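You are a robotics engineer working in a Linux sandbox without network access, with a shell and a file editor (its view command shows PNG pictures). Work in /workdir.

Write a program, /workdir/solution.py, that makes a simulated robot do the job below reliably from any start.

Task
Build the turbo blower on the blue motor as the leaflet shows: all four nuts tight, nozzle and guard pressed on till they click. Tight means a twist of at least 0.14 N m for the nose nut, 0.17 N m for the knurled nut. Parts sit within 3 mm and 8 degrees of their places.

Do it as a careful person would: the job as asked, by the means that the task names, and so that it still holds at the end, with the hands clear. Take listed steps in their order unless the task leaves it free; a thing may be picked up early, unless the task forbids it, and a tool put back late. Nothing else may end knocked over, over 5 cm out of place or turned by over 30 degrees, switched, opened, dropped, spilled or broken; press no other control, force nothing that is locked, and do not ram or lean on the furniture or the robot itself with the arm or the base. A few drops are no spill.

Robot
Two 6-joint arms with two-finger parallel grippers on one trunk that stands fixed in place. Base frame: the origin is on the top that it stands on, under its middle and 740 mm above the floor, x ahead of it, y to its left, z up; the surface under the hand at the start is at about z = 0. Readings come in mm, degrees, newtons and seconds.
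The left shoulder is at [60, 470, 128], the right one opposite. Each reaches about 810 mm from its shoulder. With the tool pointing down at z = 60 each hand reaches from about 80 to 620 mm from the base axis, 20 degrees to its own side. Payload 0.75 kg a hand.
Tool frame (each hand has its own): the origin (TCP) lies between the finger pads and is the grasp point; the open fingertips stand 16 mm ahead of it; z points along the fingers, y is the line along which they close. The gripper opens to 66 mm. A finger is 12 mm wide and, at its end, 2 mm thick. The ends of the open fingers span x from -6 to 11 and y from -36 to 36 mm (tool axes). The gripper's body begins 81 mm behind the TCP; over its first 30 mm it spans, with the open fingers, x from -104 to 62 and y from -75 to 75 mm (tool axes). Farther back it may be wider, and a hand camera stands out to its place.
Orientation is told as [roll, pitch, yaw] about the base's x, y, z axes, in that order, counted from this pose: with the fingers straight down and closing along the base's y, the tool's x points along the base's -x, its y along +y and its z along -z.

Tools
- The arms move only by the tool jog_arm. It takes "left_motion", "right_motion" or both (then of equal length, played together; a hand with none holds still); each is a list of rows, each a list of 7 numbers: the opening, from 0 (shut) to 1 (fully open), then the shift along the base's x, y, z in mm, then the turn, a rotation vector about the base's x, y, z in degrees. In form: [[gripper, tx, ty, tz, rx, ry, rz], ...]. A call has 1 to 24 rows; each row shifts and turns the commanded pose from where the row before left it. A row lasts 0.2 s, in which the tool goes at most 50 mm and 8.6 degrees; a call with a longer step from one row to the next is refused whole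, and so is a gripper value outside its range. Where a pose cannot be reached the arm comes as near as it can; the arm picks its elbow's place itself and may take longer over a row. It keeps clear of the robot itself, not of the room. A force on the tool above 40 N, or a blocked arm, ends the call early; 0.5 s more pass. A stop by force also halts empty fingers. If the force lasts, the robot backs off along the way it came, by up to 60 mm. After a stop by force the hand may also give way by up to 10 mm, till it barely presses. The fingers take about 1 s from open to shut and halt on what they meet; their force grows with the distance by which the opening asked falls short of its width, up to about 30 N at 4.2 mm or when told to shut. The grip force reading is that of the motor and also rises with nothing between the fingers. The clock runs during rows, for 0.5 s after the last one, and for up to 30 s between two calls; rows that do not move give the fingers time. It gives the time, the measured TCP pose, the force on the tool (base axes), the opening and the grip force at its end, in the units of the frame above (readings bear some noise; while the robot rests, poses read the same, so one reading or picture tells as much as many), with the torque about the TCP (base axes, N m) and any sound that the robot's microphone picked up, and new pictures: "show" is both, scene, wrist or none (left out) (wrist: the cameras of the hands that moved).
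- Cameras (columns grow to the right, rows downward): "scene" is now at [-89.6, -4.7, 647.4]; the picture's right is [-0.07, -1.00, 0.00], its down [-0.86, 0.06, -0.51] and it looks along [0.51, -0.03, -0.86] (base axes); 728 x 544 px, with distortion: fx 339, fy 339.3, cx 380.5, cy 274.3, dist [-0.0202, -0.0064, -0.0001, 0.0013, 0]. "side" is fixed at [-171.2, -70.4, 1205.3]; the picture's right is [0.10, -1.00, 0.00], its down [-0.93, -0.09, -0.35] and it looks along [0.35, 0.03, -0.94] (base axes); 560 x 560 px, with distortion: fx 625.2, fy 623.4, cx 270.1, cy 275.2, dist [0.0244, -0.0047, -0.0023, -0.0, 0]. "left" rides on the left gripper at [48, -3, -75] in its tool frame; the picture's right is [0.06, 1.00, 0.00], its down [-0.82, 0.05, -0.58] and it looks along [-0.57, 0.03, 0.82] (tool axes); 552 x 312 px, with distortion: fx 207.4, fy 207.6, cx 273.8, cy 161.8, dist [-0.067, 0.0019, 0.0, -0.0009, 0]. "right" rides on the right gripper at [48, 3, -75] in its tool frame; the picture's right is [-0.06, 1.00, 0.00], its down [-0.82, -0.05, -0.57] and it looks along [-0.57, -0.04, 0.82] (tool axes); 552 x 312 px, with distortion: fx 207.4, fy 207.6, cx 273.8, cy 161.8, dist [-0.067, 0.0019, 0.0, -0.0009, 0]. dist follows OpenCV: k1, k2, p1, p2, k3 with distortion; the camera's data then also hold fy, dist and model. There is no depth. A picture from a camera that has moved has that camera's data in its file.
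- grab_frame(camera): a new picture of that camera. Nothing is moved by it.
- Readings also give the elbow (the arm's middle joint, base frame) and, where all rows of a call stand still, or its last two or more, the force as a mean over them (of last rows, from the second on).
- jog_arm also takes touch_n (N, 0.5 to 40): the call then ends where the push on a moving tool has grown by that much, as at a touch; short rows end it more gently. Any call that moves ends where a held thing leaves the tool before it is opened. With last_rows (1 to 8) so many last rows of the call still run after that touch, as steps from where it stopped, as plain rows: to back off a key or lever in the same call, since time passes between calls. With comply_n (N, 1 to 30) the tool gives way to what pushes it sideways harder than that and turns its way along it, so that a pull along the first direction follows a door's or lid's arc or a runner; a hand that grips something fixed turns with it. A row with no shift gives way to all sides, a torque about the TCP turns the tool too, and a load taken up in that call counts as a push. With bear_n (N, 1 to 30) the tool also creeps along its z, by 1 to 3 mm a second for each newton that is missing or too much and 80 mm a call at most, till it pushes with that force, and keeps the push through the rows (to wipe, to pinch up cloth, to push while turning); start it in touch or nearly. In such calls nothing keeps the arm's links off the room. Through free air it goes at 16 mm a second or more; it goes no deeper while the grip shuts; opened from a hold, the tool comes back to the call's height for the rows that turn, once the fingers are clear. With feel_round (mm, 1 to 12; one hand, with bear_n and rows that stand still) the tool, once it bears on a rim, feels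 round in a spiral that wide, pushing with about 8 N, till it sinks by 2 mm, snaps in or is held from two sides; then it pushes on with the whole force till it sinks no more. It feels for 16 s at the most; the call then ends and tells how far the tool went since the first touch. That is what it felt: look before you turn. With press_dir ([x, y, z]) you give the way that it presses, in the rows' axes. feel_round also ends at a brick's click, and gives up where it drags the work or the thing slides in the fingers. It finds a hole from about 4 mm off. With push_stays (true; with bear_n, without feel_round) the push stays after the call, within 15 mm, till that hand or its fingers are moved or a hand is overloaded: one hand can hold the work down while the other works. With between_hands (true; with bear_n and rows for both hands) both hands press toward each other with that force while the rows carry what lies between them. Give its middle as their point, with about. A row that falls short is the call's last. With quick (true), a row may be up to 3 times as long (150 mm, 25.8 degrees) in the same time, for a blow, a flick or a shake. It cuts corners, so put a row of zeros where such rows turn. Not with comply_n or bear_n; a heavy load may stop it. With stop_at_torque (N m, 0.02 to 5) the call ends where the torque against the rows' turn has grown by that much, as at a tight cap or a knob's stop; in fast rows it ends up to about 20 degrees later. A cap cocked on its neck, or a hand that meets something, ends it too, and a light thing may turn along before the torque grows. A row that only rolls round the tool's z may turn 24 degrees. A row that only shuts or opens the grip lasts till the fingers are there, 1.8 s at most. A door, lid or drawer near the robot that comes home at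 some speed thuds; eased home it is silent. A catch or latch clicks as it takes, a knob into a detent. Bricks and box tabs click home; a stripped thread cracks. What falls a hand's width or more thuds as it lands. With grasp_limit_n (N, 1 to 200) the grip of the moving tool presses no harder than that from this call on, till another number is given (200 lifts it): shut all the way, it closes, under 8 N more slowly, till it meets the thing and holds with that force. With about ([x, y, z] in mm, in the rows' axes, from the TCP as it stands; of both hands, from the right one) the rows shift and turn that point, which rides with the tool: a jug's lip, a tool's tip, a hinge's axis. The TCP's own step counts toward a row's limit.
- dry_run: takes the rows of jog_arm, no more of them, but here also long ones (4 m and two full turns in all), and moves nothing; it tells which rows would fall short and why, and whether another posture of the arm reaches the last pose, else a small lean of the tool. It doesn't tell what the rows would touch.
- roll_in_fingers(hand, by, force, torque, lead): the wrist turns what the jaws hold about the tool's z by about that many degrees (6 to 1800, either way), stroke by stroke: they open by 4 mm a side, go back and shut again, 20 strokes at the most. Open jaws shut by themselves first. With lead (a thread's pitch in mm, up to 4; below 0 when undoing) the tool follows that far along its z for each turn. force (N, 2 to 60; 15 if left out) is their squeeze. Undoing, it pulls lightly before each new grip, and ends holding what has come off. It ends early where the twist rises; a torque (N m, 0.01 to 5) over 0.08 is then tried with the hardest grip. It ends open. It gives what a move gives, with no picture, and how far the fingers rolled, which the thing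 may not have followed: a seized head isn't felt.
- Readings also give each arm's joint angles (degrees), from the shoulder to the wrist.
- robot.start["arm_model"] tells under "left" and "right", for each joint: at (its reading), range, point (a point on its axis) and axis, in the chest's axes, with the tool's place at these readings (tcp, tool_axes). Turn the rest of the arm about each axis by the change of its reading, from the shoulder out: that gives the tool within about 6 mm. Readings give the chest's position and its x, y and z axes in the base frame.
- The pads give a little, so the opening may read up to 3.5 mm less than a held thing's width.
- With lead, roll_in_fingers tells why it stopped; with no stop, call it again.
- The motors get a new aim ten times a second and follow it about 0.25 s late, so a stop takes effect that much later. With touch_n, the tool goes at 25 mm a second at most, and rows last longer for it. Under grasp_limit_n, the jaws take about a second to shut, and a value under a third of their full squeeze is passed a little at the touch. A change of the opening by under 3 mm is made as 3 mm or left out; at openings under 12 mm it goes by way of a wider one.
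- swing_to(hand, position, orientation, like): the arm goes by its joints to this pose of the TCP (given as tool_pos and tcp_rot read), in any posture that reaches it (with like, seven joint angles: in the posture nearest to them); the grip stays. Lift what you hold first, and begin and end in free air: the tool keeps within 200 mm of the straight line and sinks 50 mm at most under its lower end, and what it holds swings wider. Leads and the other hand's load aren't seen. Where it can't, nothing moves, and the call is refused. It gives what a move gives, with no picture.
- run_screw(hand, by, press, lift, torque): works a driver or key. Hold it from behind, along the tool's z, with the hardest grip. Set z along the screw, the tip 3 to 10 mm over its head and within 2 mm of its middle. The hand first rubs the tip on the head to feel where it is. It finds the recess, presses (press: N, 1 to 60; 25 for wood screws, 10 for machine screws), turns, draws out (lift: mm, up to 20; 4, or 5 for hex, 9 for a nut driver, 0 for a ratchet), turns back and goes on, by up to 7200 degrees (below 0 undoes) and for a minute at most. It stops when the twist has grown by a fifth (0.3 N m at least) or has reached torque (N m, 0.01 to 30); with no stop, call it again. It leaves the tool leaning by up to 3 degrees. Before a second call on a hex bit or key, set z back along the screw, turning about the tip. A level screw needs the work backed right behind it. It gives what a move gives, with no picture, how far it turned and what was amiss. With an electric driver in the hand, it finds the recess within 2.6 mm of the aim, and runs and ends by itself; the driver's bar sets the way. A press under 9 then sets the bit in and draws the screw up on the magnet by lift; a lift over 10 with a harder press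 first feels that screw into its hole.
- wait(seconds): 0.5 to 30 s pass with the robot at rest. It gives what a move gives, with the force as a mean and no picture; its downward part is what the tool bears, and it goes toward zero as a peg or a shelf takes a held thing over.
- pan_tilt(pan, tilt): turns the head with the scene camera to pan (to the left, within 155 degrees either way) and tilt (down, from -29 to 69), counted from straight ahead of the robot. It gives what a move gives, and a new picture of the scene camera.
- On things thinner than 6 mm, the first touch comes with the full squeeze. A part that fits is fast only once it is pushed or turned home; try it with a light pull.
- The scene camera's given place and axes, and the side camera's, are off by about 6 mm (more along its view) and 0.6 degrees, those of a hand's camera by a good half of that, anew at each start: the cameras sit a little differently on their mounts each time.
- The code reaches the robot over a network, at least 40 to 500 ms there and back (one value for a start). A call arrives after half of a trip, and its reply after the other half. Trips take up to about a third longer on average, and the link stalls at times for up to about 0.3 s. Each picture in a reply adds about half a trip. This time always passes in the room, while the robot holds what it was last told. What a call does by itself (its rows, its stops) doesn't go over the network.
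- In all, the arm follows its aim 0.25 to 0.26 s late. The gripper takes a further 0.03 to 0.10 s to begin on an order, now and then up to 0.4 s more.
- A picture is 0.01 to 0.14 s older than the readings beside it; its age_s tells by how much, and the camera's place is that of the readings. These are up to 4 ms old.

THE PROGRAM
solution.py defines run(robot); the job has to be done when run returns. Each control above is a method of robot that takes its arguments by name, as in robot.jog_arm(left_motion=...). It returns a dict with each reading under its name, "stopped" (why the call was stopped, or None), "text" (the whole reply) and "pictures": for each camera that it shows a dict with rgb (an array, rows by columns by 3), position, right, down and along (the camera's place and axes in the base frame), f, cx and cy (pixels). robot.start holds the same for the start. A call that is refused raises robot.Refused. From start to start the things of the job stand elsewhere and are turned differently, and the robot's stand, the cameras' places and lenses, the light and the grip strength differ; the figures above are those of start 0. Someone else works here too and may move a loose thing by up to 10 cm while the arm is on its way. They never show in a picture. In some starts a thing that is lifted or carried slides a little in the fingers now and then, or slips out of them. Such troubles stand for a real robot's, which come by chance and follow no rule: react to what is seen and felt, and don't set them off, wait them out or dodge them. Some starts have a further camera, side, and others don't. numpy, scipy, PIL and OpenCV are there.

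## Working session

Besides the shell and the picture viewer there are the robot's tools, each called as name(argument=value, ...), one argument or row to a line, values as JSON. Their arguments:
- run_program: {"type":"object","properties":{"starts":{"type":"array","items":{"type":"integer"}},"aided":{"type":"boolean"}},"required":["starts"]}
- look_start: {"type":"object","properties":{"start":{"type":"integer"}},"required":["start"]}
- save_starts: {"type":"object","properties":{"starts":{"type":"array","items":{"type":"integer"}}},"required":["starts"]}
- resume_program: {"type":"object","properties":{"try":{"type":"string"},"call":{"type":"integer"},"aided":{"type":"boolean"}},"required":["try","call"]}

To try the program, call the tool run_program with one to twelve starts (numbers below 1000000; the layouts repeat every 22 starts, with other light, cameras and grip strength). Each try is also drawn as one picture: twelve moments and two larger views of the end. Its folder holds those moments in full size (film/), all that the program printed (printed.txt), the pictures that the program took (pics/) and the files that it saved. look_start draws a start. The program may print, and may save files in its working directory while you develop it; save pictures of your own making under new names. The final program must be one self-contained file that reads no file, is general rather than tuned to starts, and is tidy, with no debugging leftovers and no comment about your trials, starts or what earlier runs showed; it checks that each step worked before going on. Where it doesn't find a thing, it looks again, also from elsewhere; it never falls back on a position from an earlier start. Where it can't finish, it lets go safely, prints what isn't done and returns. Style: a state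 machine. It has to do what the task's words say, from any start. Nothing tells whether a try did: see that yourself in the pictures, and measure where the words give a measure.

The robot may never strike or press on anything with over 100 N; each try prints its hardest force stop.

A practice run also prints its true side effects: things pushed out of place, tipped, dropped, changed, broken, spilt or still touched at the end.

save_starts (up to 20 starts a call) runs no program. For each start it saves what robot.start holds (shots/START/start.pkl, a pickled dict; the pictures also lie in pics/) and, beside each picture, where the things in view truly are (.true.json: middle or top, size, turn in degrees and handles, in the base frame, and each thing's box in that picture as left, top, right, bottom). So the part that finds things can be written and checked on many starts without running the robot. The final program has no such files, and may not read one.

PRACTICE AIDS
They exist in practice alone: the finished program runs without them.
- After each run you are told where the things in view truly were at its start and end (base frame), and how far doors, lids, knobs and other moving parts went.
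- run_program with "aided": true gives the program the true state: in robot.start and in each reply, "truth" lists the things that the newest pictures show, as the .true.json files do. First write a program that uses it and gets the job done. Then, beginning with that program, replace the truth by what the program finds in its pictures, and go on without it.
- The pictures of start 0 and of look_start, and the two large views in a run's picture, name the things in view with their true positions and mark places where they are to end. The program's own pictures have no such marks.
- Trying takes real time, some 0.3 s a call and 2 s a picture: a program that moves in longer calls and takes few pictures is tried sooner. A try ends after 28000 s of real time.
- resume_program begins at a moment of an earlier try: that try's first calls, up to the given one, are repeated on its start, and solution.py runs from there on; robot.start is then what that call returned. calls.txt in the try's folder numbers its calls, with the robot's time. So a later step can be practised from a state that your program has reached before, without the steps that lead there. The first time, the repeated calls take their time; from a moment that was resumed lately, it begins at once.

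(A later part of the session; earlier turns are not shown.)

```bash
cd /workdir && cat src/d_parts.py src/e_arm.py
```

```text
# ---------------------------------------------------------------- the motor and its parts

PLATE_HEIGHT, PLATE_RADIUS, RECESS_RADIUS = 82.5, 92.8, 31.8
SHAFT_STEP, SHAFT_TOP, STUD_TOP, SLOT_DEPTH = 3.2, 72.5, 53.0, 6.5  # over and under the plate's top
CASING_SEAT, LUG_TOP, INLET_TOP = 1.5, 38.0, 70.0
STUD_ANGLES = (35, 140, -75)
STUDS = [shift(*80 * spokes(angle)) for angle in STUD_ANGLES]
SLOTS = [pose(rz(13 + i * 360 / 7)) @ pose(rz(60), (52, 0, 0)) for i in range(7)]
SLOT_EDGES = Edges.join([outline_edges(wedge(15.3, 1.85, 4.9, 3, 12), DARK).moved(slot) for slot in SLOTS])
PLATE = Drawing(Edges.join([SLOT_EDGES, Edges.circle(PLATE_RADIUS, 0, GREY, 4), Edges.circle(RECESS_RADIUS, 0, ANY, 3)]))

UPRIGHT, LYING = np.eye(3), ry(90)
LOOSE, GENTLE, FIRM = 4, 14, 200  # limits of the grip's force


def drum(radius, bottom, top, top_radius=None):
    ring = spokes(np.linspace(0, 360, 12 if radius < 15 else 24, endpoint=False))
    return np.concatenate([radius * ring + bottom * UP, (top_radius or radius) * ring + top * UP])


def block(x, y, z):
    return np.array([(a, b, c) for a in x for b in y for c in z], float)


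class Kind:
    """A sort of part, with its origin in the middle of its underside.
    hulls: convex pieces of it; the fingers close on the first, where it is `width` wide, at the height `tips`.
    rests: the ways it can lie on the bench. Either end of a reversible part may be its top."""

    def __init__(self, name, paint, shape, hulls, width, tips, rests=(UPRIGHT,), reversible=False, round_=True, squeeze=FIRM):
        self.name, self.paint, self.shape, self.hulls = name, paint, shape, hulls
        self.width, self.tips, self.rests, self.reversible, self.round = width, tips, rests, reversible, round_
        self.squeeze = squeeze
        self.points = np.concatenate(hulls)
        self.height, self.radius = self.points[:, 2].max(), norm(self.points[:, :2]).max()
        self.middle = 0.5 * self.height * UP

    def resting(self, rotation, x=0.0, y=0.0):
        """The pose in which it lies on the bench, so turned, with its middle over x, y."""
        middle = rotation @ self.middle
        return pose(rotation, (x - middle[0], y - middle[1], -(self.points @ rotation[2]).min()))


def tube(radius, bore, height, cue, bottom=0.0):
    return Turned([(bore, bottom), (radius, bottom), (radius, height), (bore, height)],
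                  [(radius, height, ANY), (radius, bottom, cue), (bore, height, DARK), (bore, bottom, DARK)], [(1, cue)])


def casing_shape():
    body = Turned([(24.6, 21), (69.9, 0), (69.9, 20.6), (58, 42), (28, 42), (28, INLET_TOP), (24.6, INLET_TOP)],
                  [(28, INLET_TOP, ANY), (24.6, INLET_TOP, DARK), (69.9, 20.6, GREY, True)], step=2.5)
    lug = Turned([(4.5, 0), (10, 0), (10, LUG_TOP), (4.5, LUG_TOP)], [(10, LUG_TOP, ANY), (4.5, LUG_TOP, DARK)])
    return Group([(body, np.eye(4))] + [(lug, stud) for stud in STUDS])


def nose_shape():
    dome = [(9.7 * np.cos(a), 11.5 + 14.9 * np.sin(a)) for a in np.radians([25, 50, 70, 90])]
    return Turned([(3.5, 0), (9.95, 0), (9.95, 12.5)] + dome + [(0, 12), (3.5, 12)], [(9.95, 0, ORANGE, True), (3.5, 0, DARK)],
                  [(i, ORANGE) for i in range(1, 6)], 1.2)


VANE_SHAPE, SEATED_VANE_SHAPE = (Prism(wedge(15, 1.55, 4.3, 3, 12.2), bottom, 23.6, ORANGE) for bottom in (0, SLOT_DEPTH))

BEARING = Kind("foil bearing", Paint.BRASS, tube(13, 6.4, 22, BRASS), [drum(13, 0, 22)], 26, 14,
               (UPRIGHT, LYING), reversible=True, squeeze=GENTLE)
COLLAR = Kind("thrust collar", Paint.BLACK,
              Turned([(6.4, 0), (18, 0), (18, 5.2), (10.9, 5.2), (10.9, 15.6), (6.4, 15.6)],
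                     [(18, 0, DARK), (18, 5.2, ANY), (10.9, 15.6, ANY), (10.9, 5.2, ANY), (6.4, 15.6, DARK)], [(1, DARK)]),
              [drum(11, 5, 15.6), drum(18, 0, 5.2)], 22, 8.5)
VANE = Kind("diffuser vane", Paint.ORANGE, VANE_SHAPE, [np.concatenate([VANE_SHAPE.low, VANE_SHAPE.high])], 8, 12,
            (UPRIGHT, ry(-6) @ rx(90)), reversible=True, round_=False)
IMPELLER = Kind("impeller", Paint.SILVER,
                Turned([(3.7, 0), (36.2, 0), (36.2, 4.4), (7, 20), (7, 44.6), (3.7, 44.6)],
                       [(36.2, 4.4, GREY), (3.7, 44.6, DARK), (7, 44.6, ANY)]),
                [drum(7, 30, 44.6), drum(36.2, 0, 5), drum(36, 5, 32, 22)], 14, 36.5)
SLEEVE = Kind("spacer sleeve", Paint.SILVER, tube(8, 3.65, 14.6, ANY), [drum(8, 0, 14.6)], 16, 6.5,
              (UPRIGHT, LYING), reversible=True)
NOSE_NUT = Kind("nose nut", Paint.RED, nose_shape(), [np.concatenate([drum(10, 0, 15), drum(7.5, 21, 26.3, 2)])], 20, 6.5,
                (UPRIGHT, LYING))
CASING = Kind("scroll casing", Paint.SILVER, casing_shape(),
              [drum(28, 42, INLET_TOP), drum(70, 0, 21), drum(66, 21, 44, 54), block((-88, 5), (-66, -41), (22, 48))]
              + [carry(stud, drum(10, 0, LUG_TOP)) for stud in STUDS], 56, 49, round_=False)
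KNURLED_NUT = Kind("knurled nut", Paint.BRASS, tube(11.75, 4.05, 17.7, BRASS, 4.8), [drum(11.8, 4.8, 17.7), drum(8, 0, 4.8)],
                   23.5, 9.5, (UPRIGHT, LYING))
NOZZLE = Kind("nozzle", Paint.BLACK,
              Turned([(21.6, 0), (24, 0), (24, 9.5), (28.1, 9.5), (29.7, 35), (26.7, 35)],
                     [(29.7, 35, DARK, True), (26.7, 35, DARK), (28.1, 9.5, DARK, True), (21.6, 0.3, ANY)]),
              [drum(28, 9, 35, 29.7), drum(24, 0, 9)], 58, 22)
GUARD = Kind("guard", Paint.YELLOW,
             Turned([(0, 0), (33, 0), (33, 9), (7.5, 9), (7.5, 23.6), (0, 23.6)],
                    [(33, 0, BRASS), (33, 9, BRASS, True), (7.5, 23.6, ANY)], [(1, BRASS)]),
             [drum(7.5, 9, 23.6), drum(33, 0, 9)], 15, 13)
KINDS = [BEARING, COLLAR, VANE, IMPELLER, SLEEVE, NOSE_NUT, CASING, KNURLED_NUT, NOZZLE, GUARD]


class Thing:
    """A part somewhere in the base frame, resting on a level. clarity: how well it was seen, in pixels a millimetre."""

    def __init__(self, kind, frame, level=0.0):
        self.kind, self.pose, self.level = kind, frame, level
        self.clarity, self.moves, self.failed_grips = 0.0, 0, []

    @property
    def middle(self):
        return carry(self.pose, self.kind.middle)

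    @property
    def hulls(self):
        return [carry(self.pose, hull) for hull in self.kind.hulls]

    @property
    def upright(self):
        return self.pose[2, 2] > 0.9


# ---------------------------------------------------------------- an arm

SHOULDERS = {"left": np.array([60.0, 470.0, 128.0]), "right": np.array([60.0, -470.0, 128.0])}
MIRROR = {"left": np.array([-1, 1, 1, -1, 1, -1]), "right": np.ones(6)}
UPPER_ARM, FOREARM, HAND = np.array([60.0, 0.0, 300.0]), 300.0, 199.7
JOINT_LOW, JOINT_HIGH = np.array([-120, -85, 25, -120, 15, -166]), np.array([120, 66, 166, 120, 117, 166])
FRICTION = np.array([0.15, 1.0, 0.4, 0.12, 0.2, 0.18])  # degrees by which each joint trails its aim
TURNAROUND = np.array([0.05, 0.1, 0.15, 0.1, 0.1, 0.1])  # travel over which that allowance changes sides
SAG = np.array([0, 2.55, 1.1, 0, 0, 0])  # degrees for each metre of lever
STIFFNESS = np.array([4.5, 4.5, 10, 1, 1, 1])  # N m for each degree off the aim
FULL_OPENING = 66.0
FINGERTIPS = np.array([3, 0, 14.0])  # in the tool's frame
FINGER_LINES = np.array([(8.51, 0.11, 16), (-1.64, -0.08, 16), (-18.31, 4.56, -30), (13.21, 13.67, -10.32)])


def about(axis, angles):
    return Rotation.from_rotvec(np.multiply.outer(angles, np.eye(3)[axis]), degrees=True).as_matrix()


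def chain(side, joints):
    """The elbow, the wrist and the tool's pose at these joint angles (one set or many)."""
    q = np.moveaxis(joints * MIRROR[side], -1, 0)
    upper = about(2, q[0]) @ about(1, q[1])
    fore = upper @ about(1, q[2])
    tool = np.zeros((*fore.shape[:-2], 4, 4))
    tool[..., :3, :3] = fore @ about(2, q[3]) @ about(1, q[4]) @ about(2, q[5])
    elbow = SHOULDERS[side] + upper @ UPPER_ARM
    wrist = elbow + FOREARM * fore[..., 2]
    tool[..., :3, 3], tool[..., 3, 3] = wrist + HAND * tool[..., :3, 2], 1
    return elbow, wrist, tool


def forward(side, joints):
    return chain(side, joints)[2]


def inverse(side, tool):
    """Joint angles with the elbow up; for a pose that is too far, those of the stretched arm."""
    wrist = tool[..., :3, 3] - HAND * tool[..., :3, 2] - SHOULDERS[side]
    upper, crank = norm(UPPER_ARM), np.arctan2(UPPER_ARM[0], UPPER_ARM[2])
    bend = np.arccos(np.clip((norm(wrist) ** 2 - upper ** 2 - FOREARM ** 2) / (2 * upper * FOREARM), -1, 1))
    waist = np.degrees(np.arctan2(wrist[..., 1], wrist[..., 0]))
    shoulder = np.degrees(np.arctan2(norm(wrist[..., :2]), wrist[..., 2]) - crank
                          - np.arctan2(FOREARM * np.sin(bend), upper + FOREARM * np.cos(bend)))
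    elbow = np.degrees(bend + crank)
    m = np.swapaxes(about(2, waist) @ about(1, shoulder + elbow), -1, -2) @ tool[..., :3, :3]
    hand = np.degrees([np.arctan2(m[..., 1, 2], m[..., 0, 2]), np.arccos(np.clip(m[..., 2, 2], -1, 1)),
                       np.arctan2(m[..., 2, 1], -m[..., 2, 0])])
    return np.stack([waist, shoulder, elbow, *hand], -1) * MIRROR[side]


def finger_edges(width):
    """The outline of both fingers as the hand's camera sees it, in the tool's frame."""
    parts = []
    for flip in (np.array([1, 1, 1]), np.array([1, -1, 1])):
        near, far, far_root, near_root = (FINGER_LINES + (0, width / 2, 0)) * flip
        parts += [Edges.line(far, far + 0.75 * (far_root - far), (-1, -1, 0) * flip, DARK, 1.5),
                  Edges.line(near, near_root, flip, DARK, 1.8), Edges.line(near, far, (0, -1, 1) * flip, DARK, 2.0)]
    return Edges.join(parts)


def finger_hulls(width):
    near, far, far_root, near_root = FINGER_LINES + (0, width / 2, 0)
    corners = np.array([near, far, far + 1.9 * (far_root - far), near + 2.4 * (near_root - near),
                        (30, width / 2 + 28, -50), (-30, width / 2 + 28, -70)])
    return [corners, corners * (1, -1, 1)]


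class Halted(Exception):
    """A move ended early."""


class Arm:
    """One arm. Poses are true ones: the readings, corrected by the joints' zero errors once those are known."""

    def __init__(self, robot, side):
        self.robot, self.side = robot, side
        self.offsets = np.zeros(6)
        self.lean, self.trim = np.zeros(6), np.zeros(6)
        self.snapped = False
        self.read(robot.start)
        self.nominal_mount = inv(self.reading) @ View(robot.start["pictures"][side]).pose
        self.mount = self.nominal_mount
        self.opening = FULL_OPENING
        self.squeeze = None
        self.aim, self.goal, self.aim_known = self.reading, self.joints, False
        self.first_view = self.view(robot.start)

    def read(self, reply):
        roll, pitch, yaw = reply[self.side + "_tcp_rot"]
        self.reading = pose(rz(yaw) @ ry(pitch) @ rx(roll) @ DOWN, reply[self.side + "_tool_pos"])
        self.joints = inverse(self.side, self.reading)
        self.width = reply[self.side + "_gripper_width"]
        self.reply = reply
        self.snapped |= "snap" in str(reply.get("heard")) or "click" in str(reply.get("heard"))

    @property
    def tool(self):
        return self.tool_at(self.joints)

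    @property
    def aimed(self):
        """The pose that the arm was last sent to."""
        return self.tool_at(self.goal - self.trim)

    @property
    def hulls(self):
        elbow, wrist, tool = chain(self.side, self.joints + self.offsets)
        cube = block(*[(-42, 42)] * 3)
        hand = carry(tool, np.concatenate([block((-20, 20), (-50, 50), (20,)), block((-115, 65), (-82, 82), (-70, -135))]))
        return [np.concatenate(ends) for ends in ((cube + SHOULDERS[self.side], cube + elbow), (cube + elbow, cube + wrist),
                                                  (cube + wrist, hand))]

    def tool_at(self, joints):
        return forward(self.side, joints + self.offsets)

    def solve(self, tools):
        return inverse(self.side, tools) - self.offsets

    def strain(self, tools):
        """How awkward each pose is for the arm: 0 for an easy one, infinite for one that it cannot take."""
        joints = self.solve(tools)
        room = np.minimum(joints - JOINT_LOW, JOINT_HIGH - joints)
        room[..., 2] = np.minimum(room[..., 2], joints[..., 2] + self.offsets[2] - JOINT_LOW[2])
        near_limit = np.clip(1 - room / (10, 8, 22, 40, 12, 16), 0, 1)
        return np.where((room > 0).all(-1), near_limit ** 2 @ (1, 1, 2, 1, 1, 1), np.inf)

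    def aim_for(self, joints):
        """The pose to command so that the soft joints come to rest at these angles, coming from the last goal."""
        self.lean = np.clip(self.lean + (joints - self.goal) / TURNAROUND, -1, 1)
        self.goal = joints
        elbow, _, tool = chain(self.side, joints)
        reach = [norm((point - SHOULDERS[self.side])[:2]) for point in (tool[:3, 3], elbow)]
        levers = np.array([0, reach[0], reach[0] - np.sign(joints[1] + 11.3) * reach[1], 0, 0, 0]) / 1000
        return forward(self.side, joints + FRICTION * self.lean - SAG * levers)

    def row(self, step=np.zeros(6)):
        return [float(np.clip((self.opening + 0.8) / 67.3, 0, 1)) if 0 < self.opening < 65 else float(self.opening > 0),
                *map(float, step)]

    def send(self, rows, look=False, **options):
        """Play rows; if they end early or the robot moves the aim itself, start afresh from the measured pose."""
        if self.squeeze:
            options["grasp_limit_n"], self.squeeze = self.squeeze, None
        while rows:
            now, rows = rows[:24], rows[24:]
            self.read(self.robot.jog_arm(**{self.side + "_motion": now}, **options,
                                         show="wrist" if look and not rows else "none"))
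            reason = self.reply["stopped"] or ("out of reach" if "out of reach" in self.reply["text"] else None)
            if reason or "bear_n" in options:
                self.forget_aim()
            if reason and "feel_round" not in options:
                raise Halted(reason)
        return self.view(self.reply) if look else None

    def forget_aim(self):
        self.aim, self.goal, self.aim_known = self.reading, self.joints, False
        self.lean, self.trim = np.zeros(6), np.zeros(6)

    def fix_aim(self):
        """In free air, give the arm an absolute aim, so that it is known again."""
        self.aim = self.aim_for(self.joints)
        yaw, pitch, roll = Rotation.from_matrix(self.aim[:3, :3] @ DOWN).as_euler("ZYX", degrees=True)
        self.read(self.robot.swing_to(hand=self.side, position=self.aim[:3, 3].tolist(),
                                      orientation=[float(roll), float(pitch), float(yaw)],
                                      like=list(self.reply[self.side + "_joint angles"])))
        self.aim_known = True

    def follow(self, path, rest=1, openings=None, **options):
        """Go through these joint angles, one to a row."""
        rows = []
        for joints, self.opening in zip(path, [self.opening] * len(path) if openings is None else openings):
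            aim = self.aim_for(joints)
            step = np.r_[aim[:3, 3] - self.aim[:3, 3], turn_vector(aim[:3, :3] @ self.aim[:3, :3].T)]
            count = int(max(norm(step[:3]) / 49, norm(step[3:]) / 8.5)) + 1
            rows += [self.row(step / count)] * count
            self.aim = aim
        return self.send(rows + [self.row()] * rest, **options)

    def slide(self, stops, pace=12.0, **options):
        """Go straight to a pose nearby, or through several, by pace mm a row, keeping the trim that settle has found."""
        tools = [self.aimed]
        for stop in np.reshape(stops, (-1, 4, 4)):
            start, step = tools[-1], untwist(inv(tools[-1]) @ stop)
            count = int(max(norm(step[:3]) / pace, norm(step[3:]) / 5)) + 1
            tools += [start @ twist(step * (i + 1) / count) for i in range(count)]
        return self.follow(self.solve(np.array(tools[1:])) + self.trim, **options)

    def settle(self, tool, point, across, along=1.0, tries=6):
        """Nudge the arm till a point of the tool's frame is where that pose puts it, across and along the vertical."""
        for attempt in range(tries + 1):
            miss = carry(tool, point) - carry(self.tool, point)
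            askew = norm(turn_vector(inv(self.tool) @ tool)) > 0.9
            if (norm(miss[:2]) < across and abs(miss[2]) < along and not askew) or attempt == tries:
                return miss
            if attempt and norm(miss) > 9:
                raise Halted("the %s arm does not come to its aim" % self.side)
            miss[2] *= abs(miss[2]) > 0.7 * along
            change = self.solve(tool if askew else shift(*miss) @ self.tool) - self.joints
            self.trim = self.trim + change
            self.follow([self.goal + change])

    def push(self, tool, point, force):
        """Aim so far beyond a pose in touch that the soft joints keep to it while a point of the tool pushes down."""
        joints = self.solve(tool) + self.trim
        heights = placed(self.tool_at(joints + 0.01 * np.eye(7, 6)), point[None])[:, 0, 2] / 1000
        torques = -force * (heights[:6] - heights[6]) / np.radians(0.01)
        self.follow(np.linspace(self.goal, joints + torques / STIFFNESS, 3)[1:], rest=4)

    def relax(self):
        """Aim at the place where the arm is, so that it does not creep on."""
        if self.lean[:5].any() or self.trim.any():
            self.goal, self.lean, self.trim = self.joints, np.zeros(6), np.zeros(6)
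            self.follow([self.joints], rest=0)

    def roll(self, angle, pace=23.0, **options):
        """Turn the last joint alone, about the tool's z."""
        count = int(abs(angle) / pace) + 1
        rows = [self.row(np.r_[0, 0, 0, self.aim[:3, 2] * angle / count])] * count
        self.aim = self.aim @ pose(rz(angle))
        self.goal = self.goal + np.eye(6)[5] * angle * MIRROR[self.side]
        return self.send(rows + [self.row()], **options)

    @property
    def rolled(self):
        return self.goal[5] * MIRROR[self.side][5]

    @property
    def twist(self):
        """The torque that works against a roll about the tool's z."""
        return float(-self.reading[:3, 2] @ self.reply[self.side + "_torque"])

    def grip(self, opening, squeeze=None, **options):
        if not self.aim_known:
            self.fix_aim()
        self.opening, self.squeeze = opening, squeeze
        return self.send([self.row()] * 3, **options)

    def view(self, reply):
        view = View(reply["pictures"][self.side])
        view.joints = inverse(self.side, view.pose @ inv(self.nominal_mount))
        view.tool = self.tool_at(view.joints)
        view.pose = view.tool @ self.mount
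        view.covered = view.cover([carry(view.tool, hull) for hull in finger_hulls(self.width)], 3)
        return view

    def look(self):
        return self.send([self.row()], look=True)
```

```bash
cd /workdir && cat src/f_room.py src/k_look.py src/h_plan.py
```

```text
# ---------------------------------------------------------------- the room and the ways through it

def solid(points):
    """The upright cylinder or box round these points: x, y, the way of a side, half sides, radius, bottom, top."""
    flat = points[:, :2].astype(np.float32)
    middle, sides, angle = cv2.minAreaRect(flat)
    centre, radius = cv2.minEnclosingCircle(flat)
    heights = points[:, 2].min(), points[:, 2].max()
    if np.pi * radius ** 2 < sides[0] * sides[1]:
        return [*centre, 1, 0, 0, 0, radius, *heights]
    return [*middle, *spokes(angle)[:2], sides[0] / 2, sides[1] / 2, 0, *heights]


def distances(solids, points):
    """From each point to each solid; negative inside."""
    x, y, cos, sin, half_x, half_y, radius, bottom, top = solids.T.astype(np.float32)
    points = points.astype(np.float32)[..., None]
    dx, dy = points[..., 0, :] - x, points[..., 1, :] - y
    a, b = np.abs(dx * cos + dy * sin) - half_x, np.abs(dy * cos - dx * sin) - half_y
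    flat = np.hypot(np.maximum(a, 0), np.maximum(b, 0)) + np.minimum(np.maximum(a, b), 0) - radius
    rise = np.maximum(bottom - points[..., 2, :], points[..., 2, :] - top)
    return np.hypot(np.maximum(flat, 0), np.maximum(rise, 0)) + np.minimum(np.maximum(flat, rise), 0)


def hand_balls(opening):
    """Balls (x, y, z, radius) that fill the hand, in the tool's frame."""
    finger = [((0, 3.5, 7), 1.2, 14.5, 1.6), ((-2, 3, 8), 3.3, 8, 2.7), ((-3.5, 7), 5.8, 0, 4.4), ((-6, 7), 8.5, -10, 6.3),
              ((-11, 7), 12, -22, 8.5), ((-16, 9), 15.5, -36, 10), ((-19, 0, 17), 17, -50, 11.5), ((-12, 8), 17, -64, 12)]
    balls = [(x, side * (opening / 2 + y), z, radius) for xs, y, z, radius in finger for x in xs for side in (-1, 1)]
    balls += [(x, y, -87, 17) for x in (-13, 13) for y in (-62, -41, -20, 0, 20, 41, 62)]
    balls += [(48, 0, -79, 12), (33, 0, -82, 6), (-88, -10, -110, 25), (-88, 10, -110, 25), (-50, 0, -118, 14),
              (0, 0, -120, 35), (0, 0, -160, 38), (0, 0, -200, 38)]
    return np.array(balls, float)


def load_balls(kind, hold):
    """Points all over a held part, as balls without a radius."""
    points = np.concatenate([np.concatenate([hull, hull[::2] - (hull[::2] - hull.mean(0)) * (0.55, 0.55, 0)])
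                             for hull in kind.hulls])
    return np.c_[carry(hold, points), np.zeros(len(points))]


def placed(frames, balls):
    return np.einsum("...ij,nj->...ni", frames[..., :3, :3], balls[:, :3]) + frames[..., None, :3, 3]


def gaps(solids, frames, balls):
    """For each pose of these balls, the least room that they have; the fingers' ends may come close to the bench."""
    centres = placed(frames, balls)
    gap = (centres[..., 2] - balls[:, 3] + 7 * (balls[:, 3] < 5)).min(-1)
    if centres.size and len(solids):
        low, high = centres.reshape(-1, 3).min(0), centres.reshape(-1, 3).max(0)
        near = solids[distances(solids, (low + high) / 2) < norm(high - low) / 2 + 50]
        if len(near):
            gap = np.minimum(gap, (distances(near, centres).min(-1) - balls[:, 3]).min(-1))
    return gap


TRUNK_HULLS = [drum(34, z, z + 100) - (0.2 * z + 10, 0, 0) for z in range(0, 700, 100)]
ROBOT_HULLS = [drum(56, 0, 30), *TRUNK_HULLS[:2]] + [
    hull + (*shoulder[:2], 0) for shoulder in SHOULDERS.values()
    for hull in (drum(110, 0, 22), drum(68, 0, 170), block((-200, 0), (-62, 62), (0, 80)))]
MOTOR_HULLS = [drum(PLATE_RADIUS + 0.5, -13, 0), drum(64, -PLATE_HEIGHT, -13),
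               block((-86, 86), (-86, 86), (-PLATE_HEIGHT, 12 - PLATE_HEIGHT))]
SPIKE_HULLS = [drum(4, 0, SHAFT_TOP)] + [carry(stud, drum(4.5, 0, STUD_TOP)) for stud in STUDS]


RACK_HULL = block((-23, 23), (-126, 126), (0, 10))
LEAFLET_HULL = np.concatenate([block((x,), (-214, 214), (z,)) for x, z in ((0, 0), (134, 270), (196, 0))])
LEAFLET_STAIRS = [block((134 * low / 270, 196), (-214, 214), (0, low + 30)) for low in range(0, 270, 30)]


class Room:
    """What is known to stand on the bench."""

    def __init__(self):
        self.motor = self.rack = self.leaflet = None
        self.loose, self.built = [], []

    def screens(self):
        """What hides the bench and has no loose part in front of it."""
        return ([carry(self.motor, MOTOR_HULLS[0]), carry(self.leaflet, LEAFLET_HULL)]
                + [hull for thing in self.built for hull in thing.hulls])

    def fixtures(self):
        return ROBOT_HULLS + [carry(self.motor, hull) for hull in MOTOR_HULLS + SPIKE_HULLS] + [carry(self.rack, RACK_HULL)]

    def solids(self, without=None):
        hulls = self.fixtures() + TRUNK_HULLS[2:] + [carry(self.leaflet, hull) for hull in LEAFLET_STAIRS]
        hulls += self.all_hulls(without)
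        if without and without.level:
            hulls[len(ROBOT_HULLS)] -= 7 * UP  # the fingers' ends may come close to the plate for a part that lies on it
        return np.array([solid(hull) for hull in hulls])

    def all_hulls(self, without=None):
        return [hull for thing in self.loose + self.built if thing is not without for hull in thing.hulls]


def sight_gaps(solids, points, eyes):
    """How widely the lines of sight from points to eyes pass the solids."""
    ways = eyes - points
    lengths = np.minimum(np.array([12, 26, 42, 60, 80, 105, 135]), norm(ways)[..., None])
    return distances(solids, points[..., None, :] + unit(ways)[..., None, :] * lengths[..., None]).min((-1, -2))


class Blocked(Exception):
    """There is no way to do what was planned."""


def raised(arm, joints, level, aside=(0, 0)):
    """The same posture with the tool at this level or above, drawn in if the arm would be stretched."""
    tool = arm.tool_at(joints)
    if tool[2, 3] >= level and not any(aside):
        return joints
    tool = shift(*aside, max(level - tool[2, 3], 0)) @ tool
    wrist = tool[:3, 3] - HAND * tool[:3, 2] - SHOULDERS[arm.side]
    excess = norm(wrist[:2]) - np.sqrt(max(595 ** 2 - wrist[2] ** 2, 1))
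    return np.clip(arm.solve(shift(*-max(excess, 0) * unit(wrist[:2])) @ tool), JOINT_LOW, JOINT_HIGH)


def spaced(arm, corners, pace):
    """Joint angles along straight lines through the corners, one set to a row, starting and ending gently."""
    fine = np.concatenate([np.linspace(a, b, 24) for a, b in zip(corners, corners[1:])])
    tools = arm.tool_at(fine)
    turns = np.degrees(Rotation.from_matrix(tools[1:, :3, :3] @ np.swapaxes(tools[:-1, :3, :3], 1, 2)).magnitude())
    steps = np.maximum(norm(np.diff(tools[:, :3, 3], axis=0)), np.maximum(5.4 * turns, 4 * np.abs(np.diff(fine, axis=0)).max(1)))
    way = np.r_[0, np.cumsum(steps + 1e-6)]
    marks = [0.0]
    while marks[-1] < way[-1]:
        marks.append(marks[-1] + min(pace, 14 + 0.8 * marks[-1], 8 + 0.4 * (way[-1] - marks[-1])))
    return np.stack([np.interp(np.array(marks) * way[-1] / marks[-1], way, angles) for angles in fine.T], 1)


def ways(arm, start, goal):
    """The corners of ways between two postures: up, across and down at rising levels, and then roundabout ones."""
    for level in (0, 70, 110, 150, 190, 230, 270, 320):
        yield [start, raised(arm, start, level), raised(arm, goal, level), goal]
    random = np.random.default_rng(0)
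    for spread in np.linspace(25, 90, 50):
        level, aside = random.uniform(160, 320), random.normal(0, spread, (2, 2)) * random.choice((0, 1, 1), (2, 1))
        yield [start, raised(arm, start, level, aside[0]), raised(arm, goal, level, aside[1]), goal]


def route(arm, solids, goal, balls, margin, pace):
    """The first way to these joint angles that keeps the margin, or near its ends as much of it as there is."""
    best, most = None, -np.inf
    for number, corners in enumerate(ways(arm, arm.goal - arm.trim, goal)):
        elbow, wrist, tools = chain(arm.side, spaced(arm, corners, 12) + arm.offsets)
        forearm = elbow + (wrist - elbow) * np.linspace(0.1, 0.9, 5)[:, None, None]
        gap = np.minimum(gaps(solids, tools, balls), distances(solids, forearm).min((0, 2)) - 36)
        from_ends = [norm(tools[:, :3, 3] - tools[end, :3, 3]) for end in (0, -1)]
        needed = np.minimum(margin, np.minimum(gap[0] + 0.1 * from_ends[0], gap[-1] + 0.1 * from_ends[1]) - 3)
        spare = (gap - needed).min()
        if spare > most and (spare >= 0 or gap.min() > min(gap[0], gap[-1], 6) - 2):
            best, most = corners, spare
        if most >= (0 if number < 7 else -5):
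            break
    if best is None:
        raise Blocked("no clear way for the %s arm" % arm.side)
    return spaced(arm, best, pace)[1:]
# ---------------------------------------------------------------- a close look at one part

def turned_onto_lugs(view, kind, frame, covered):
    """The casing's pose turned about its axis till it meets the holes in its lugs, if they show; any other part's as it is."""
    if kind is not CASING:
        return frame
    edges = kind.shape.edges(carry(inv(frame), view.pose[:3, 3]))
    holes = edges[(norm(edges.points[:, :2]) > 71) & (edges.cue == DARK)]
    frames = frame @ np.array([pose(rz(yaw)) for yaw in np.arange(-25, 25.1, 0.5)])
    scores = edge_scores(view, holes, frames, covered)
    return frames[scores.argmax()] if scores.max() > 0.48 else frame


def sharpen(view, kind, frame, doubt, covered=None):
    """Fit a part that rests on a level, within so many mm of a guess."""
    turning = not kind.round or frame[2, 2] < 0.9
    middle = shift(*carry(frame, kind.middle))
    starts = []
    for yaw in (-12, -6, 0, 6, 12) if turning else (0,):
        turned = middle @ pose(rz(yaw)) @ inv(middle) @ frame
        edges = kind.shape.edges(carry(inv(turned), view.pose[:3, 3]))
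        frames = shifted(turned, grid_of(doubt, 1.0))
        scores = edge_scores(view, edges[::len(edges.points) // 70 + 1], frames, covered)
        starts.append((scores.max(), frames[scores.argmax()]))
    start = max(starts, key=lambda entry: entry[0])[1]
    spread = spread_about(shift(*carry(start, kind.middle)), start, (2, 2, 0.8, 0.3, 0.3, 6 if turning else 0.01))
    fit = fit_shape(view, kind.shape, start, spread, (4, 3, 2, 1.5, 1.5), covered)
    start = turned_onto_lugs(view, kind, fit.pose, covered)
    return fit if start is fit.pose else fit_shape(view, kind.shape, start, spread, (2, 1.5, 1.5), covered)


def examine(view, paint, thing, covered):
    """Of all that a thing may be, and all the ways it may lie, the kind and the fit that a close picture bears out best."""
    pixel, reach = view.pixels(thing.middle), int(doubt_of(thing) * view.scale(thing.middle))
    score, frame = best_cover(view, paint, thing.kind, thing.pose, reach)
    guesses = [(score * (1 if thing.kind is VANE else 1.08), thing.kind, frame)]
    for kind in (BEARING, KNURLED_NUT) if thing.kind.paint is Paint.BRASS else (thing.kind,):
        for rest in kind.rests:
            score, frame = covers(view, paint, kind, rest, pixel, reach, thing.level)[0]
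            guesses.append((score, kind, frame))
            if kind is VANE:
                middle = shift(*carry(frame, kind.middle))
                score, frame = best_cover(view, paint, kind, middle @ pose(rz(180)) @ inv(middle) @ frame, 6)
                guesses.append((score, kind, frame))
    most = max(score for score, _, _ in guesses)
    fits = [(score / most if most > 9 else 0, kind, sharpen(view, kind, frame, 3, covered)) for score, kind, frame in guesses]
    return max(fits, key=lambda entry: entry[0] + entry[2].share)[1:]


def fit_displaced(view, shape, guess, axes, tight, loose, covered):
    """Fit a part that should be within the tight deviations (along and about these axes) but may be within the loose."""
    spread = spread_about(axes, guess, tight)
    near = fit_shape(view, shape, guess, spread, (5, 4, 3, 2, 1.5, 1.5), covered)
    spread = spread_about(axes, guess, loose)
    steps = np.random.default_rng(0).uniform(-1.6, 1.6, (1500, 6)) * loose
    frames = np.tile(np.eye(4), (len(steps), 1, 1))
    frames[:, :3, :3], frames[:, :3, 3] = Rotation.from_rotvec(steps[:, 3:], degrees=True).as_matrix(), steps[:, :3]
    frames = axes @ frames @ inv(axes) @ guess
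    edges = shape.edges(carry(inv(guess), view.pose[:3, 3]))
    scores = edge_scores(view, edges[::len(edges.points) // 70 + 1], frames, covered)
    far = max((fit_shape(view, shape, guess, spread, (5, 4, 3, 2, 1.5, 1.5), covered, start)
               for start in (near.pose, *frames[np.argsort(-scores)[:2]])), key=lambda fit: fit.share)
    best = far if near.share < 0.45 and far.share > near.share + 0.2 else near
    best.both = near, far
    return best


def in_hand(view, kind, hold):
    """Fit a part that the fingers hold; they hide nothing of what lies between them."""
    guess = view.tool @ hold
    covered = view.covered & ~view.cover([carry(guess, kind.hulls[0])], 3, onto=0 * view.covered)
    for _ in range(2):
        fit = fit_displaced(view, kind.shape, guess, view.tool @ shift(3, 0, 14), np.array([1, 0.5, 0.5, 0.7, 0.7, 2]),
                            np.array([3, 0.6, 3.5, 1.2, 8, 3]), covered)
        guess = turned_onto_lugs(view, kind, fit.pose, covered)
        if remoteness(guess, fit.pose) < 1.2:
            break
    return fit


def on_motor(view, kind, seat):
    """Fit a part that was left in its seat."""
    loose = (3, 1.5, 3, 4, 6, 5) if kind is VANE else (0.7, 0.7, 5, 1, 1, 1)
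    shape = SEATED_VANE_SHAPE if kind is VANE else kind.shape
    return fit_displaced(view, shape, seat, seat, np.array([0.6, 0.6, 0.5, 0.6, 0.6, 1]), np.array(loose), view.covered)
# ---------------------------------------------------------------- the leaflet's steps, and how to hold each part

def tipped(back, height, tilt, yaw=0.0, aside=0.0):
    """A vane's pose in its slot's frame: its thin end drawn back from the slot's, at this height and tipped down."""
    return shift(back - 15, aside, height) @ pose(rz(yaw) @ ry(-tilt)) @ shift(15)


class Step:
    """One part to fit. seats: its poses on the motor, of which any free one will do. It first meets the motor `entry` mm
    above its seat, and left to itself it `stays` so far above it. A nut is then turned till it has the twist `needed`;
    for a part that is pressed home, `pressing` is the fingers' opening and the height on the part where they end."""

    def __init__(self, kind, seats, entry, stays=0.0, needed=0.0, pressing=None, clicks=False):
        self.kind, self.seats, self.entry, self.stays = kind, seats, entry, stays
        self.needed, self.pressing, self.clicks = needed, pressing, clicks
        self.lead_in = tipped(11, entry + 5, 8) if kind is VANE else shift(z=entry + 5)


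def on_shaft(kind, height, **options):
    return Step(kind, [shift(z=height)], SHAFT_TOP - height, **options)


NUT_SEAT, NOZZLE_SEAT, GUARD_SEAT = CASING_SEAT + np.array([LUG_TOP, INLET_TOP - 10.3, INLET_TOP + 19])
STEPS = ([on_shaft(BEARING, -34.5, stays=7, pressing=(17.5, 22)), on_shaft(COLLAR, -12.5)]
         + [Step(VANE, [slot @ shift(z=-SLOT_DEPTH) for slot in SLOTS], SLOT_DEPTH)] * 7
         + [on_shaft(IMPELLER, SHAFT_STEP), on_shaft(SLEEVE, 48), on_shaft(NOSE_NUT, 62.8, stays=6, needed=0.14),
            on_shaft(CASING, CASING_SEAT)]
         + [Step(KNURLED_NUT, [stud @ shift(z=NUT_SEAT) for stud in STUDS], STUD_TOP - NUT_SEAT, stays=7.5, needed=0.17)] * 3
         + [Step(NOZZLE, [shift(z=NOZZLE_SEAT)], 9, stays=1, pressing=(40, 27), clicks=True),
            Step(GUARD, [shift(z=GUARD_SEAT)], 7, stays=2, pressing=(5, 23.6), clicks=True)])
BACK_OFF = 55.0
TURNS = np.array([pose(rz(angle)) for angle in range(0, 360, 15)])


class Grips:
    """The ways to hold a kind of part, as the tool's poses in its frame. The tool comes from one of its sides,
    slanting about the line along which the fingers close, and in a tight place also rolled."""

    def __init__(self, kind):
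        nut = kind in (NOSE_NUT, KNURLED_NUT)
        sides = [a + b for a in range(0, 360, 90) for b in (-20, 0, 20)] if kind is VANE else range(0, 360, 15)
        steepest = 140 if len(kind.rests) > 1 else 50
        slants = sorted([*range(-steepest, steepest + 1, 10), -5, 5])
        rolls = (-24, -12, 0, 12, 24) if kind.width < 40 else (0,)
        self.side, self.slant, self.roll = np.reshape(np.meshgrid(sides, slants, rolls), (3, -1))
        askew = np.abs(wrap(4 * self.side) / 4) * (kind is VANE)
        self.lengthwise = (kind is VANE) & (np.abs(np.sin(np.radians(self.side))) > 0.7)
        self.widths = np.where(self.lengthwise, 30, kind.width + askew / 5)
        self.plain = (self.roll == 0) & (askew == 0)
        self.fitting = self.plain & ~self.lengthwise & (np.abs(self.slant) <= (10 if nut or kind in (NOZZLE, GUARD) else 40))
        self.risk = (self.roll / 12) ** 2 + askew / 10 * (1 + 3 * self.lengthwise) + self.lengthwise
        if kind is CASING:  # the studs' lugs must show beside the fingers
            self.risk += 3 * (np.abs(wrap(self.side[:, None] + 180 - STUD_ANGLES)).min(1) < 28)
        wide = kind.points[norm(kind.points[:, :2]) > self.widths.max() / 2 + 3]
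        shelf = SLOT_DEPTH + 3.5 if kind is VANE else wide[:, 2].max() + 3.5 if len(wide) else -9
        dip = 5 * np.abs(np.sin(np.radians(self.slant))) + kind.width / 2 * np.abs(np.sin(np.radians(self.roll)))
        self.tools = np.tile(np.eye(4), (len(self.side), 1, 1))
        self.tools[:, :3, :3] = about(2, self.side) @ about(1, self.slant) @ about(0, self.roll) @ DOWN
        self.tools[:, 0, 3] = 5 * (kind is VANE) * ~self.lengthwise  # by its thick end, which is the last to go into a slot
        self.tools[:, 2, 3] = np.maximum(kind.tips + 2, shelf + dip)
        self.risk[self.tools[:, 2, 3] > kind.height - 2] = np.inf
        self.tools = self.tools @ shift(0 if nut else -3, 0, -14)


GRIPS = {kind: Grips(kind) for kind in KINDS}


def opening_for(width):
    return min(width + 12, FULL_OPENING)


def tilt_of(tools):
    return np.degrees(np.arccos(np.clip(-tools[..., 2, 2], -1, 1)))


def remoteness(tools, other):
    """How far poses are from another, a degree counting as a millimetre."""
    cosine = ((tools[..., :3, :3] * other[:3, :3]).sum((-1, -2)) - 1) / 2
    return norm(tools[..., :3, 3] - other[:3, 3]) + np.degrees(np.arccos(np.clip(cosine, -1, 1)))


def tightness(gap):
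    return np.where(gap > 0.8, 4 * np.clip(1 - gap / 9, 0, 1) ** 2, np.inf)


def kept_above(tools, width, level):
    """The same poses, raised as far as needed to keep the fingertips' corners just over a level."""
    corners = block((-1.6, 8.5), (-width / 2 - 1, width / 2 + 1), (16,))
    tools = tools.copy()
    tools[..., 2, 3] += np.maximum(level + 0.2 - placed(tools, corners)[..., 2].min(-1), 0)
    return tools


def reach_costs(arm, solids, tools, opening, outside=None):
    """How awkward it is to work in each of these poses and to come straight from a pose outside; infinite if impossible."""
    outside = tools @ shift(z=-BACK_OFF) if outside is None else outside
    costs = np.where(tilt_of(tools) < 62, (tilt_of(tools) / 35) ** 2, np.inf)
    away = lambda share: (tools + share * (outside - tools))[np.isfinite(costs)]
    for share, weight in ((0, 1), (1, 0.5)):
        if np.isfinite(costs).any():
            costs[np.isfinite(costs)] += weight * arm.strain(away(share))
    gap = np.min([gaps(solids, away(share), hand_balls(opening)) for share in (0, 0.15, 0.35, 0.6, 1)], 0)
    costs[np.isfinite(costs)] += tightness(gap)
    return costs


def stances(kind, frame):
    """The poses that describe a part as it lies: a reversible one may count either end as its top."""
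    other = frame @ pose(rx(180), kind.height * UP)
    return [stance for stance in (frame, other)[:1 + kind.reversible] if stance[2, 2] > -0.7]


def squared(kind, hold):
    """The pose in the fingers of a part that has turned till it lies flat against their pads."""
    across = hold[1, :3]
    flat = unit(across * (1, 1, 0)) if kind is not VANE else np.sign(across) * (np.abs(across) == np.abs(across).max())
    axis = hold[:3, :3] @ unit(np.cross(flat, across))
    return shift(*FINGERTIPS) @ pose(turn(axis * angle_between(flat, across))) @ shift(*-FINGERTIPS) @ hold


class Choice:
    """An arm, its tool's pose and the part's pose that goes with it."""

    def __init__(self, cost=np.inf, arm=None, tool=None, part=None, width=0.0, seat=None):
        self.cost, self.arm, self.tool, self.part, self.width, self.seat = cost, arm, tool, part, width, seat

    def __lt__(self, other):
        return self.cost < other.cost


def presser(arms, spot):
    """The arm and the tool's pose in which the fingers' ends best push straight down on a spot, and that point of them."""
    choices = []
    for arm, slant in itertools.product(arms, range(-12, 13, 3)):
        tip = np.array([3.5 - np.clip(slant, -4, 4), 0, 16])
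        tools = shift(*spot) @ TURNS @ pose(ry(slant) @ DOWN) @ shift(*-tip)
        costs = (arm.strain(tools) + arm.strain(shift(z=20) @ tools) / 4 + remoteness(tools, arm.tool) / 1000
                 + (slant / 8) ** 2 + norm(spot - SHOULDERS[arm.side]) / 80)
        choices.append((Choice(costs.min(), arm, tools[costs.argmin()]), tip))
    return min(choices, key=lambda entry: entry[0])


class Planner:
    """Chooses how to take a loose part, and where to put it: into a seat, or onto the bench to be taken anew."""

    def __init__(self, arms, room, step, seats, thing):
        self.arms, self.step, self.kind, self.thing = arms, step, step.kind, thing
        self.solids = room.solids(without=thing)
        self.seats = [(seat, room.motor @ seat) for seat in seats]
        self.grips = grips = GRIPS[self.kind]
        self.fitting = {arm: np.full(len(grips.tools), np.inf) for arm in arms}
        for arm, fitting in self.fitting.items():
            fitting[grips.fitting] = np.min([self.seat_costs(arm, frame, grips.tools[grips.fitting])
                                             for _, frame in self.seats], 0)
            for slant in set(grips.slant) if self.kind.round else ():
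                fitting[grips.fitting & (grips.slant == slant)] = fitting[grips.slant == slant].min()
        self.detour = min(fitting.min() for fitting in self.fitting.values()) + 2 + 2 * thing.moves

    def seat_costs(self, arm, parts, tools):
        """parts: poses of the seated part; tools: poses of the tool in the part's frame."""
        lift = max(0, 9 - self.kind.tips - self.step.seats[0][2, 3])
        return 2 * reach_costs(arm, self.solids, shift(z=lift) @ parts @ tools, self.kind.width + 3,
                               shift(z=7) @ parts @ self.step.lead_in @ tools)

    def grip(self, frame, level, plain):
        grips, choices = self.grips, [Choice()]
        standing = (tilt_of(grips.tools) / 35) ** 2 + tightness(gaps([], grips.tools, hand_balls(30)))
        standing = np.where(tilt_of(grips.tools) < 62, standing, 9).clip(0, 9)
        for arm, stance, width in itertools.product(self.arms, stances(self.kind, frame), set(grips.widths)):
            tools = stance @ grips.tools
            even = np.abs(tools[:, 2, 1]) < np.sin(np.radians(np.abs(grips.roll) + 9))
            these = np.flatnonzero((grips.widths == width) & even & (grips.plain if plain else ~grips.plain))
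            tools = kept_above(tools[these], width, level)
            costs = (reach_costs(arm, self.solids, tools, opening_for(width))
                     + (grips.risk + np.minimum(self.fitting[arm], self.detour + standing))[these])
            if self.kind is VANE and stance[2, 2] < 0.7:
                costs += (tilt_of(tools) / 22) ** 2  # slanted fingertips get little of its thin end
            tools, costs = tools[np.isfinite(costs)], costs[np.isfinite(costs)]
            if len(costs):
                costs += self.drawbacks(arm, tools, carry(stance, self.kind.middle))
                choices.append(Choice(costs.min(), arm, tools[costs.argmin()], stance, width))
        return min(choices)

    def drawbacks(self, arm, tools, middle):
        """For each grip: that the part is out of sight on the way in, that the hand is elsewhere, that it has failed."""
        outside = tools @ shift(z=-BACK_OFF)
        unseen = sight_gaps(self.solids, middle, (outside @ arm.mount)[:, :3, 3]) < min(self.kind.radius / 2, 6)
        elsewhere = np.minimum(remoteness(outside, arm.aimed) / 60, 0.7)
        failed = sum(remoteness(tools, tool) < 25 for tool in self.thing.failed_grips)
        return 2.5 * unseen + elsewhere + 1.5 * failed

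    def take(self):
        choice = self.grip(self.thing.pose, self.thing.level, True)
        return choice if choice.cost < self.detour + 1 else min(choice, self.grip(self.thing.pose, self.thing.level, False))

    def into_seat(self, arm, hold):
        choices = [Choice()]
        slant = tilt_of(inv(hold))
        lengthwise = self.kind is VANE and abs(hold[1, 0]) > 0.5
        if slant < (14 if self.step.needed or self.step.clicks else 46) and not lengthwise:
            for seat, frame in self.seats:
                parts = frame @ (TURNS if self.kind.round else TURNS[:1])
                costs = self.seat_costs(arm, parts, inv(hold))
                choices.append(Choice(costs.min(), arm, parts[costs.argmin()] @ inv(hold), parts[costs.argmin()], seat=seat))
        return min(choices)

    def free_spots(self, arm):
        """Places on the bench with room for the part and the fingers, well apart, the most handy first."""
        spots = grid_of(450, 15) + (300, 0, 0)
        spots = spots[(spots[:, 0] > 60) & (spots[:, 0] < 460)]
        room = distances(self.solids, spots[:, None] + np.outer((5, 40, 75), UP)).min((1, 2)) - self.kind.radius
        spots, room = spots[room > 12], room[room > 12]
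        far = {other: norm(spots[:, :2] - SHOULDERS[other.side][:2]) for other in self.arms}
        stretch = {other: np.clip((d - 430) / 110, 0, None) ** 2 + np.clip((280 - d) / 60, 0, None) ** 2
                   for other, d in far.items()}
        worry = (stretch[arm] + np.min([stretch[other] + min(self.fitting[other].min(), 20) for other in self.arms], 0)
                 + 4 * np.clip(1 - room / 80, 0, 1) ** 2 + norm(spots - arm.tool[:3, 3]) / 600)
        chosen = []
        for spot in spots[np.argsort(worry)]:
            if all(norm(spot - other) > 45 for other in chosen):
                chosen.append(spot)
                yield spot

    def onto_bench(self, arm, hold, width):
        choices = [Choice()]
        for number, spot in enumerate(self.free_spots(arm)):
            for rest in self.kind.rests:
                parts = shift(*spot) @ TURNS @ self.kind.resting(rest)
                if self.kind.round and rest is not UPRIGHT:
                    parts = parts @ pose(rz(bearing_of(-hold[1, :2]) + 90))
                    parts = np.concatenate([parts, parts @ pose(rz(180))])
                tools = parts @ inv(hold)
                costs = reach_costs(arm, self.solids, tools, opening_for(width))
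                for i in np.argsort(costs)[:1 if self.kind.round and rest is UPRIGHT else 6]:
                    if np.isfinite(costs[i]):
                        choices.append(Choice(costs[i] + self.grip(parts[i], 0, True).cost, arm, tools[i], parts[i]))
                if np.isfinite(min(choices).cost):
                    break
            if number >= (2 if np.isfinite(min(choices).cost) else 12):
                break
        return min(choices)

    def put(self, arm, hold, width, trusted):
        choice = self.into_seat(arm, hold) if trusted else Choice()
        if choice.cost > self.detour + 0.5:
            aside = self.onto_bench(arm, hold, width)
            aside.cost += 2 + 2 * self.thing.moves
            choice = min(choice, aside)
        return choice
```

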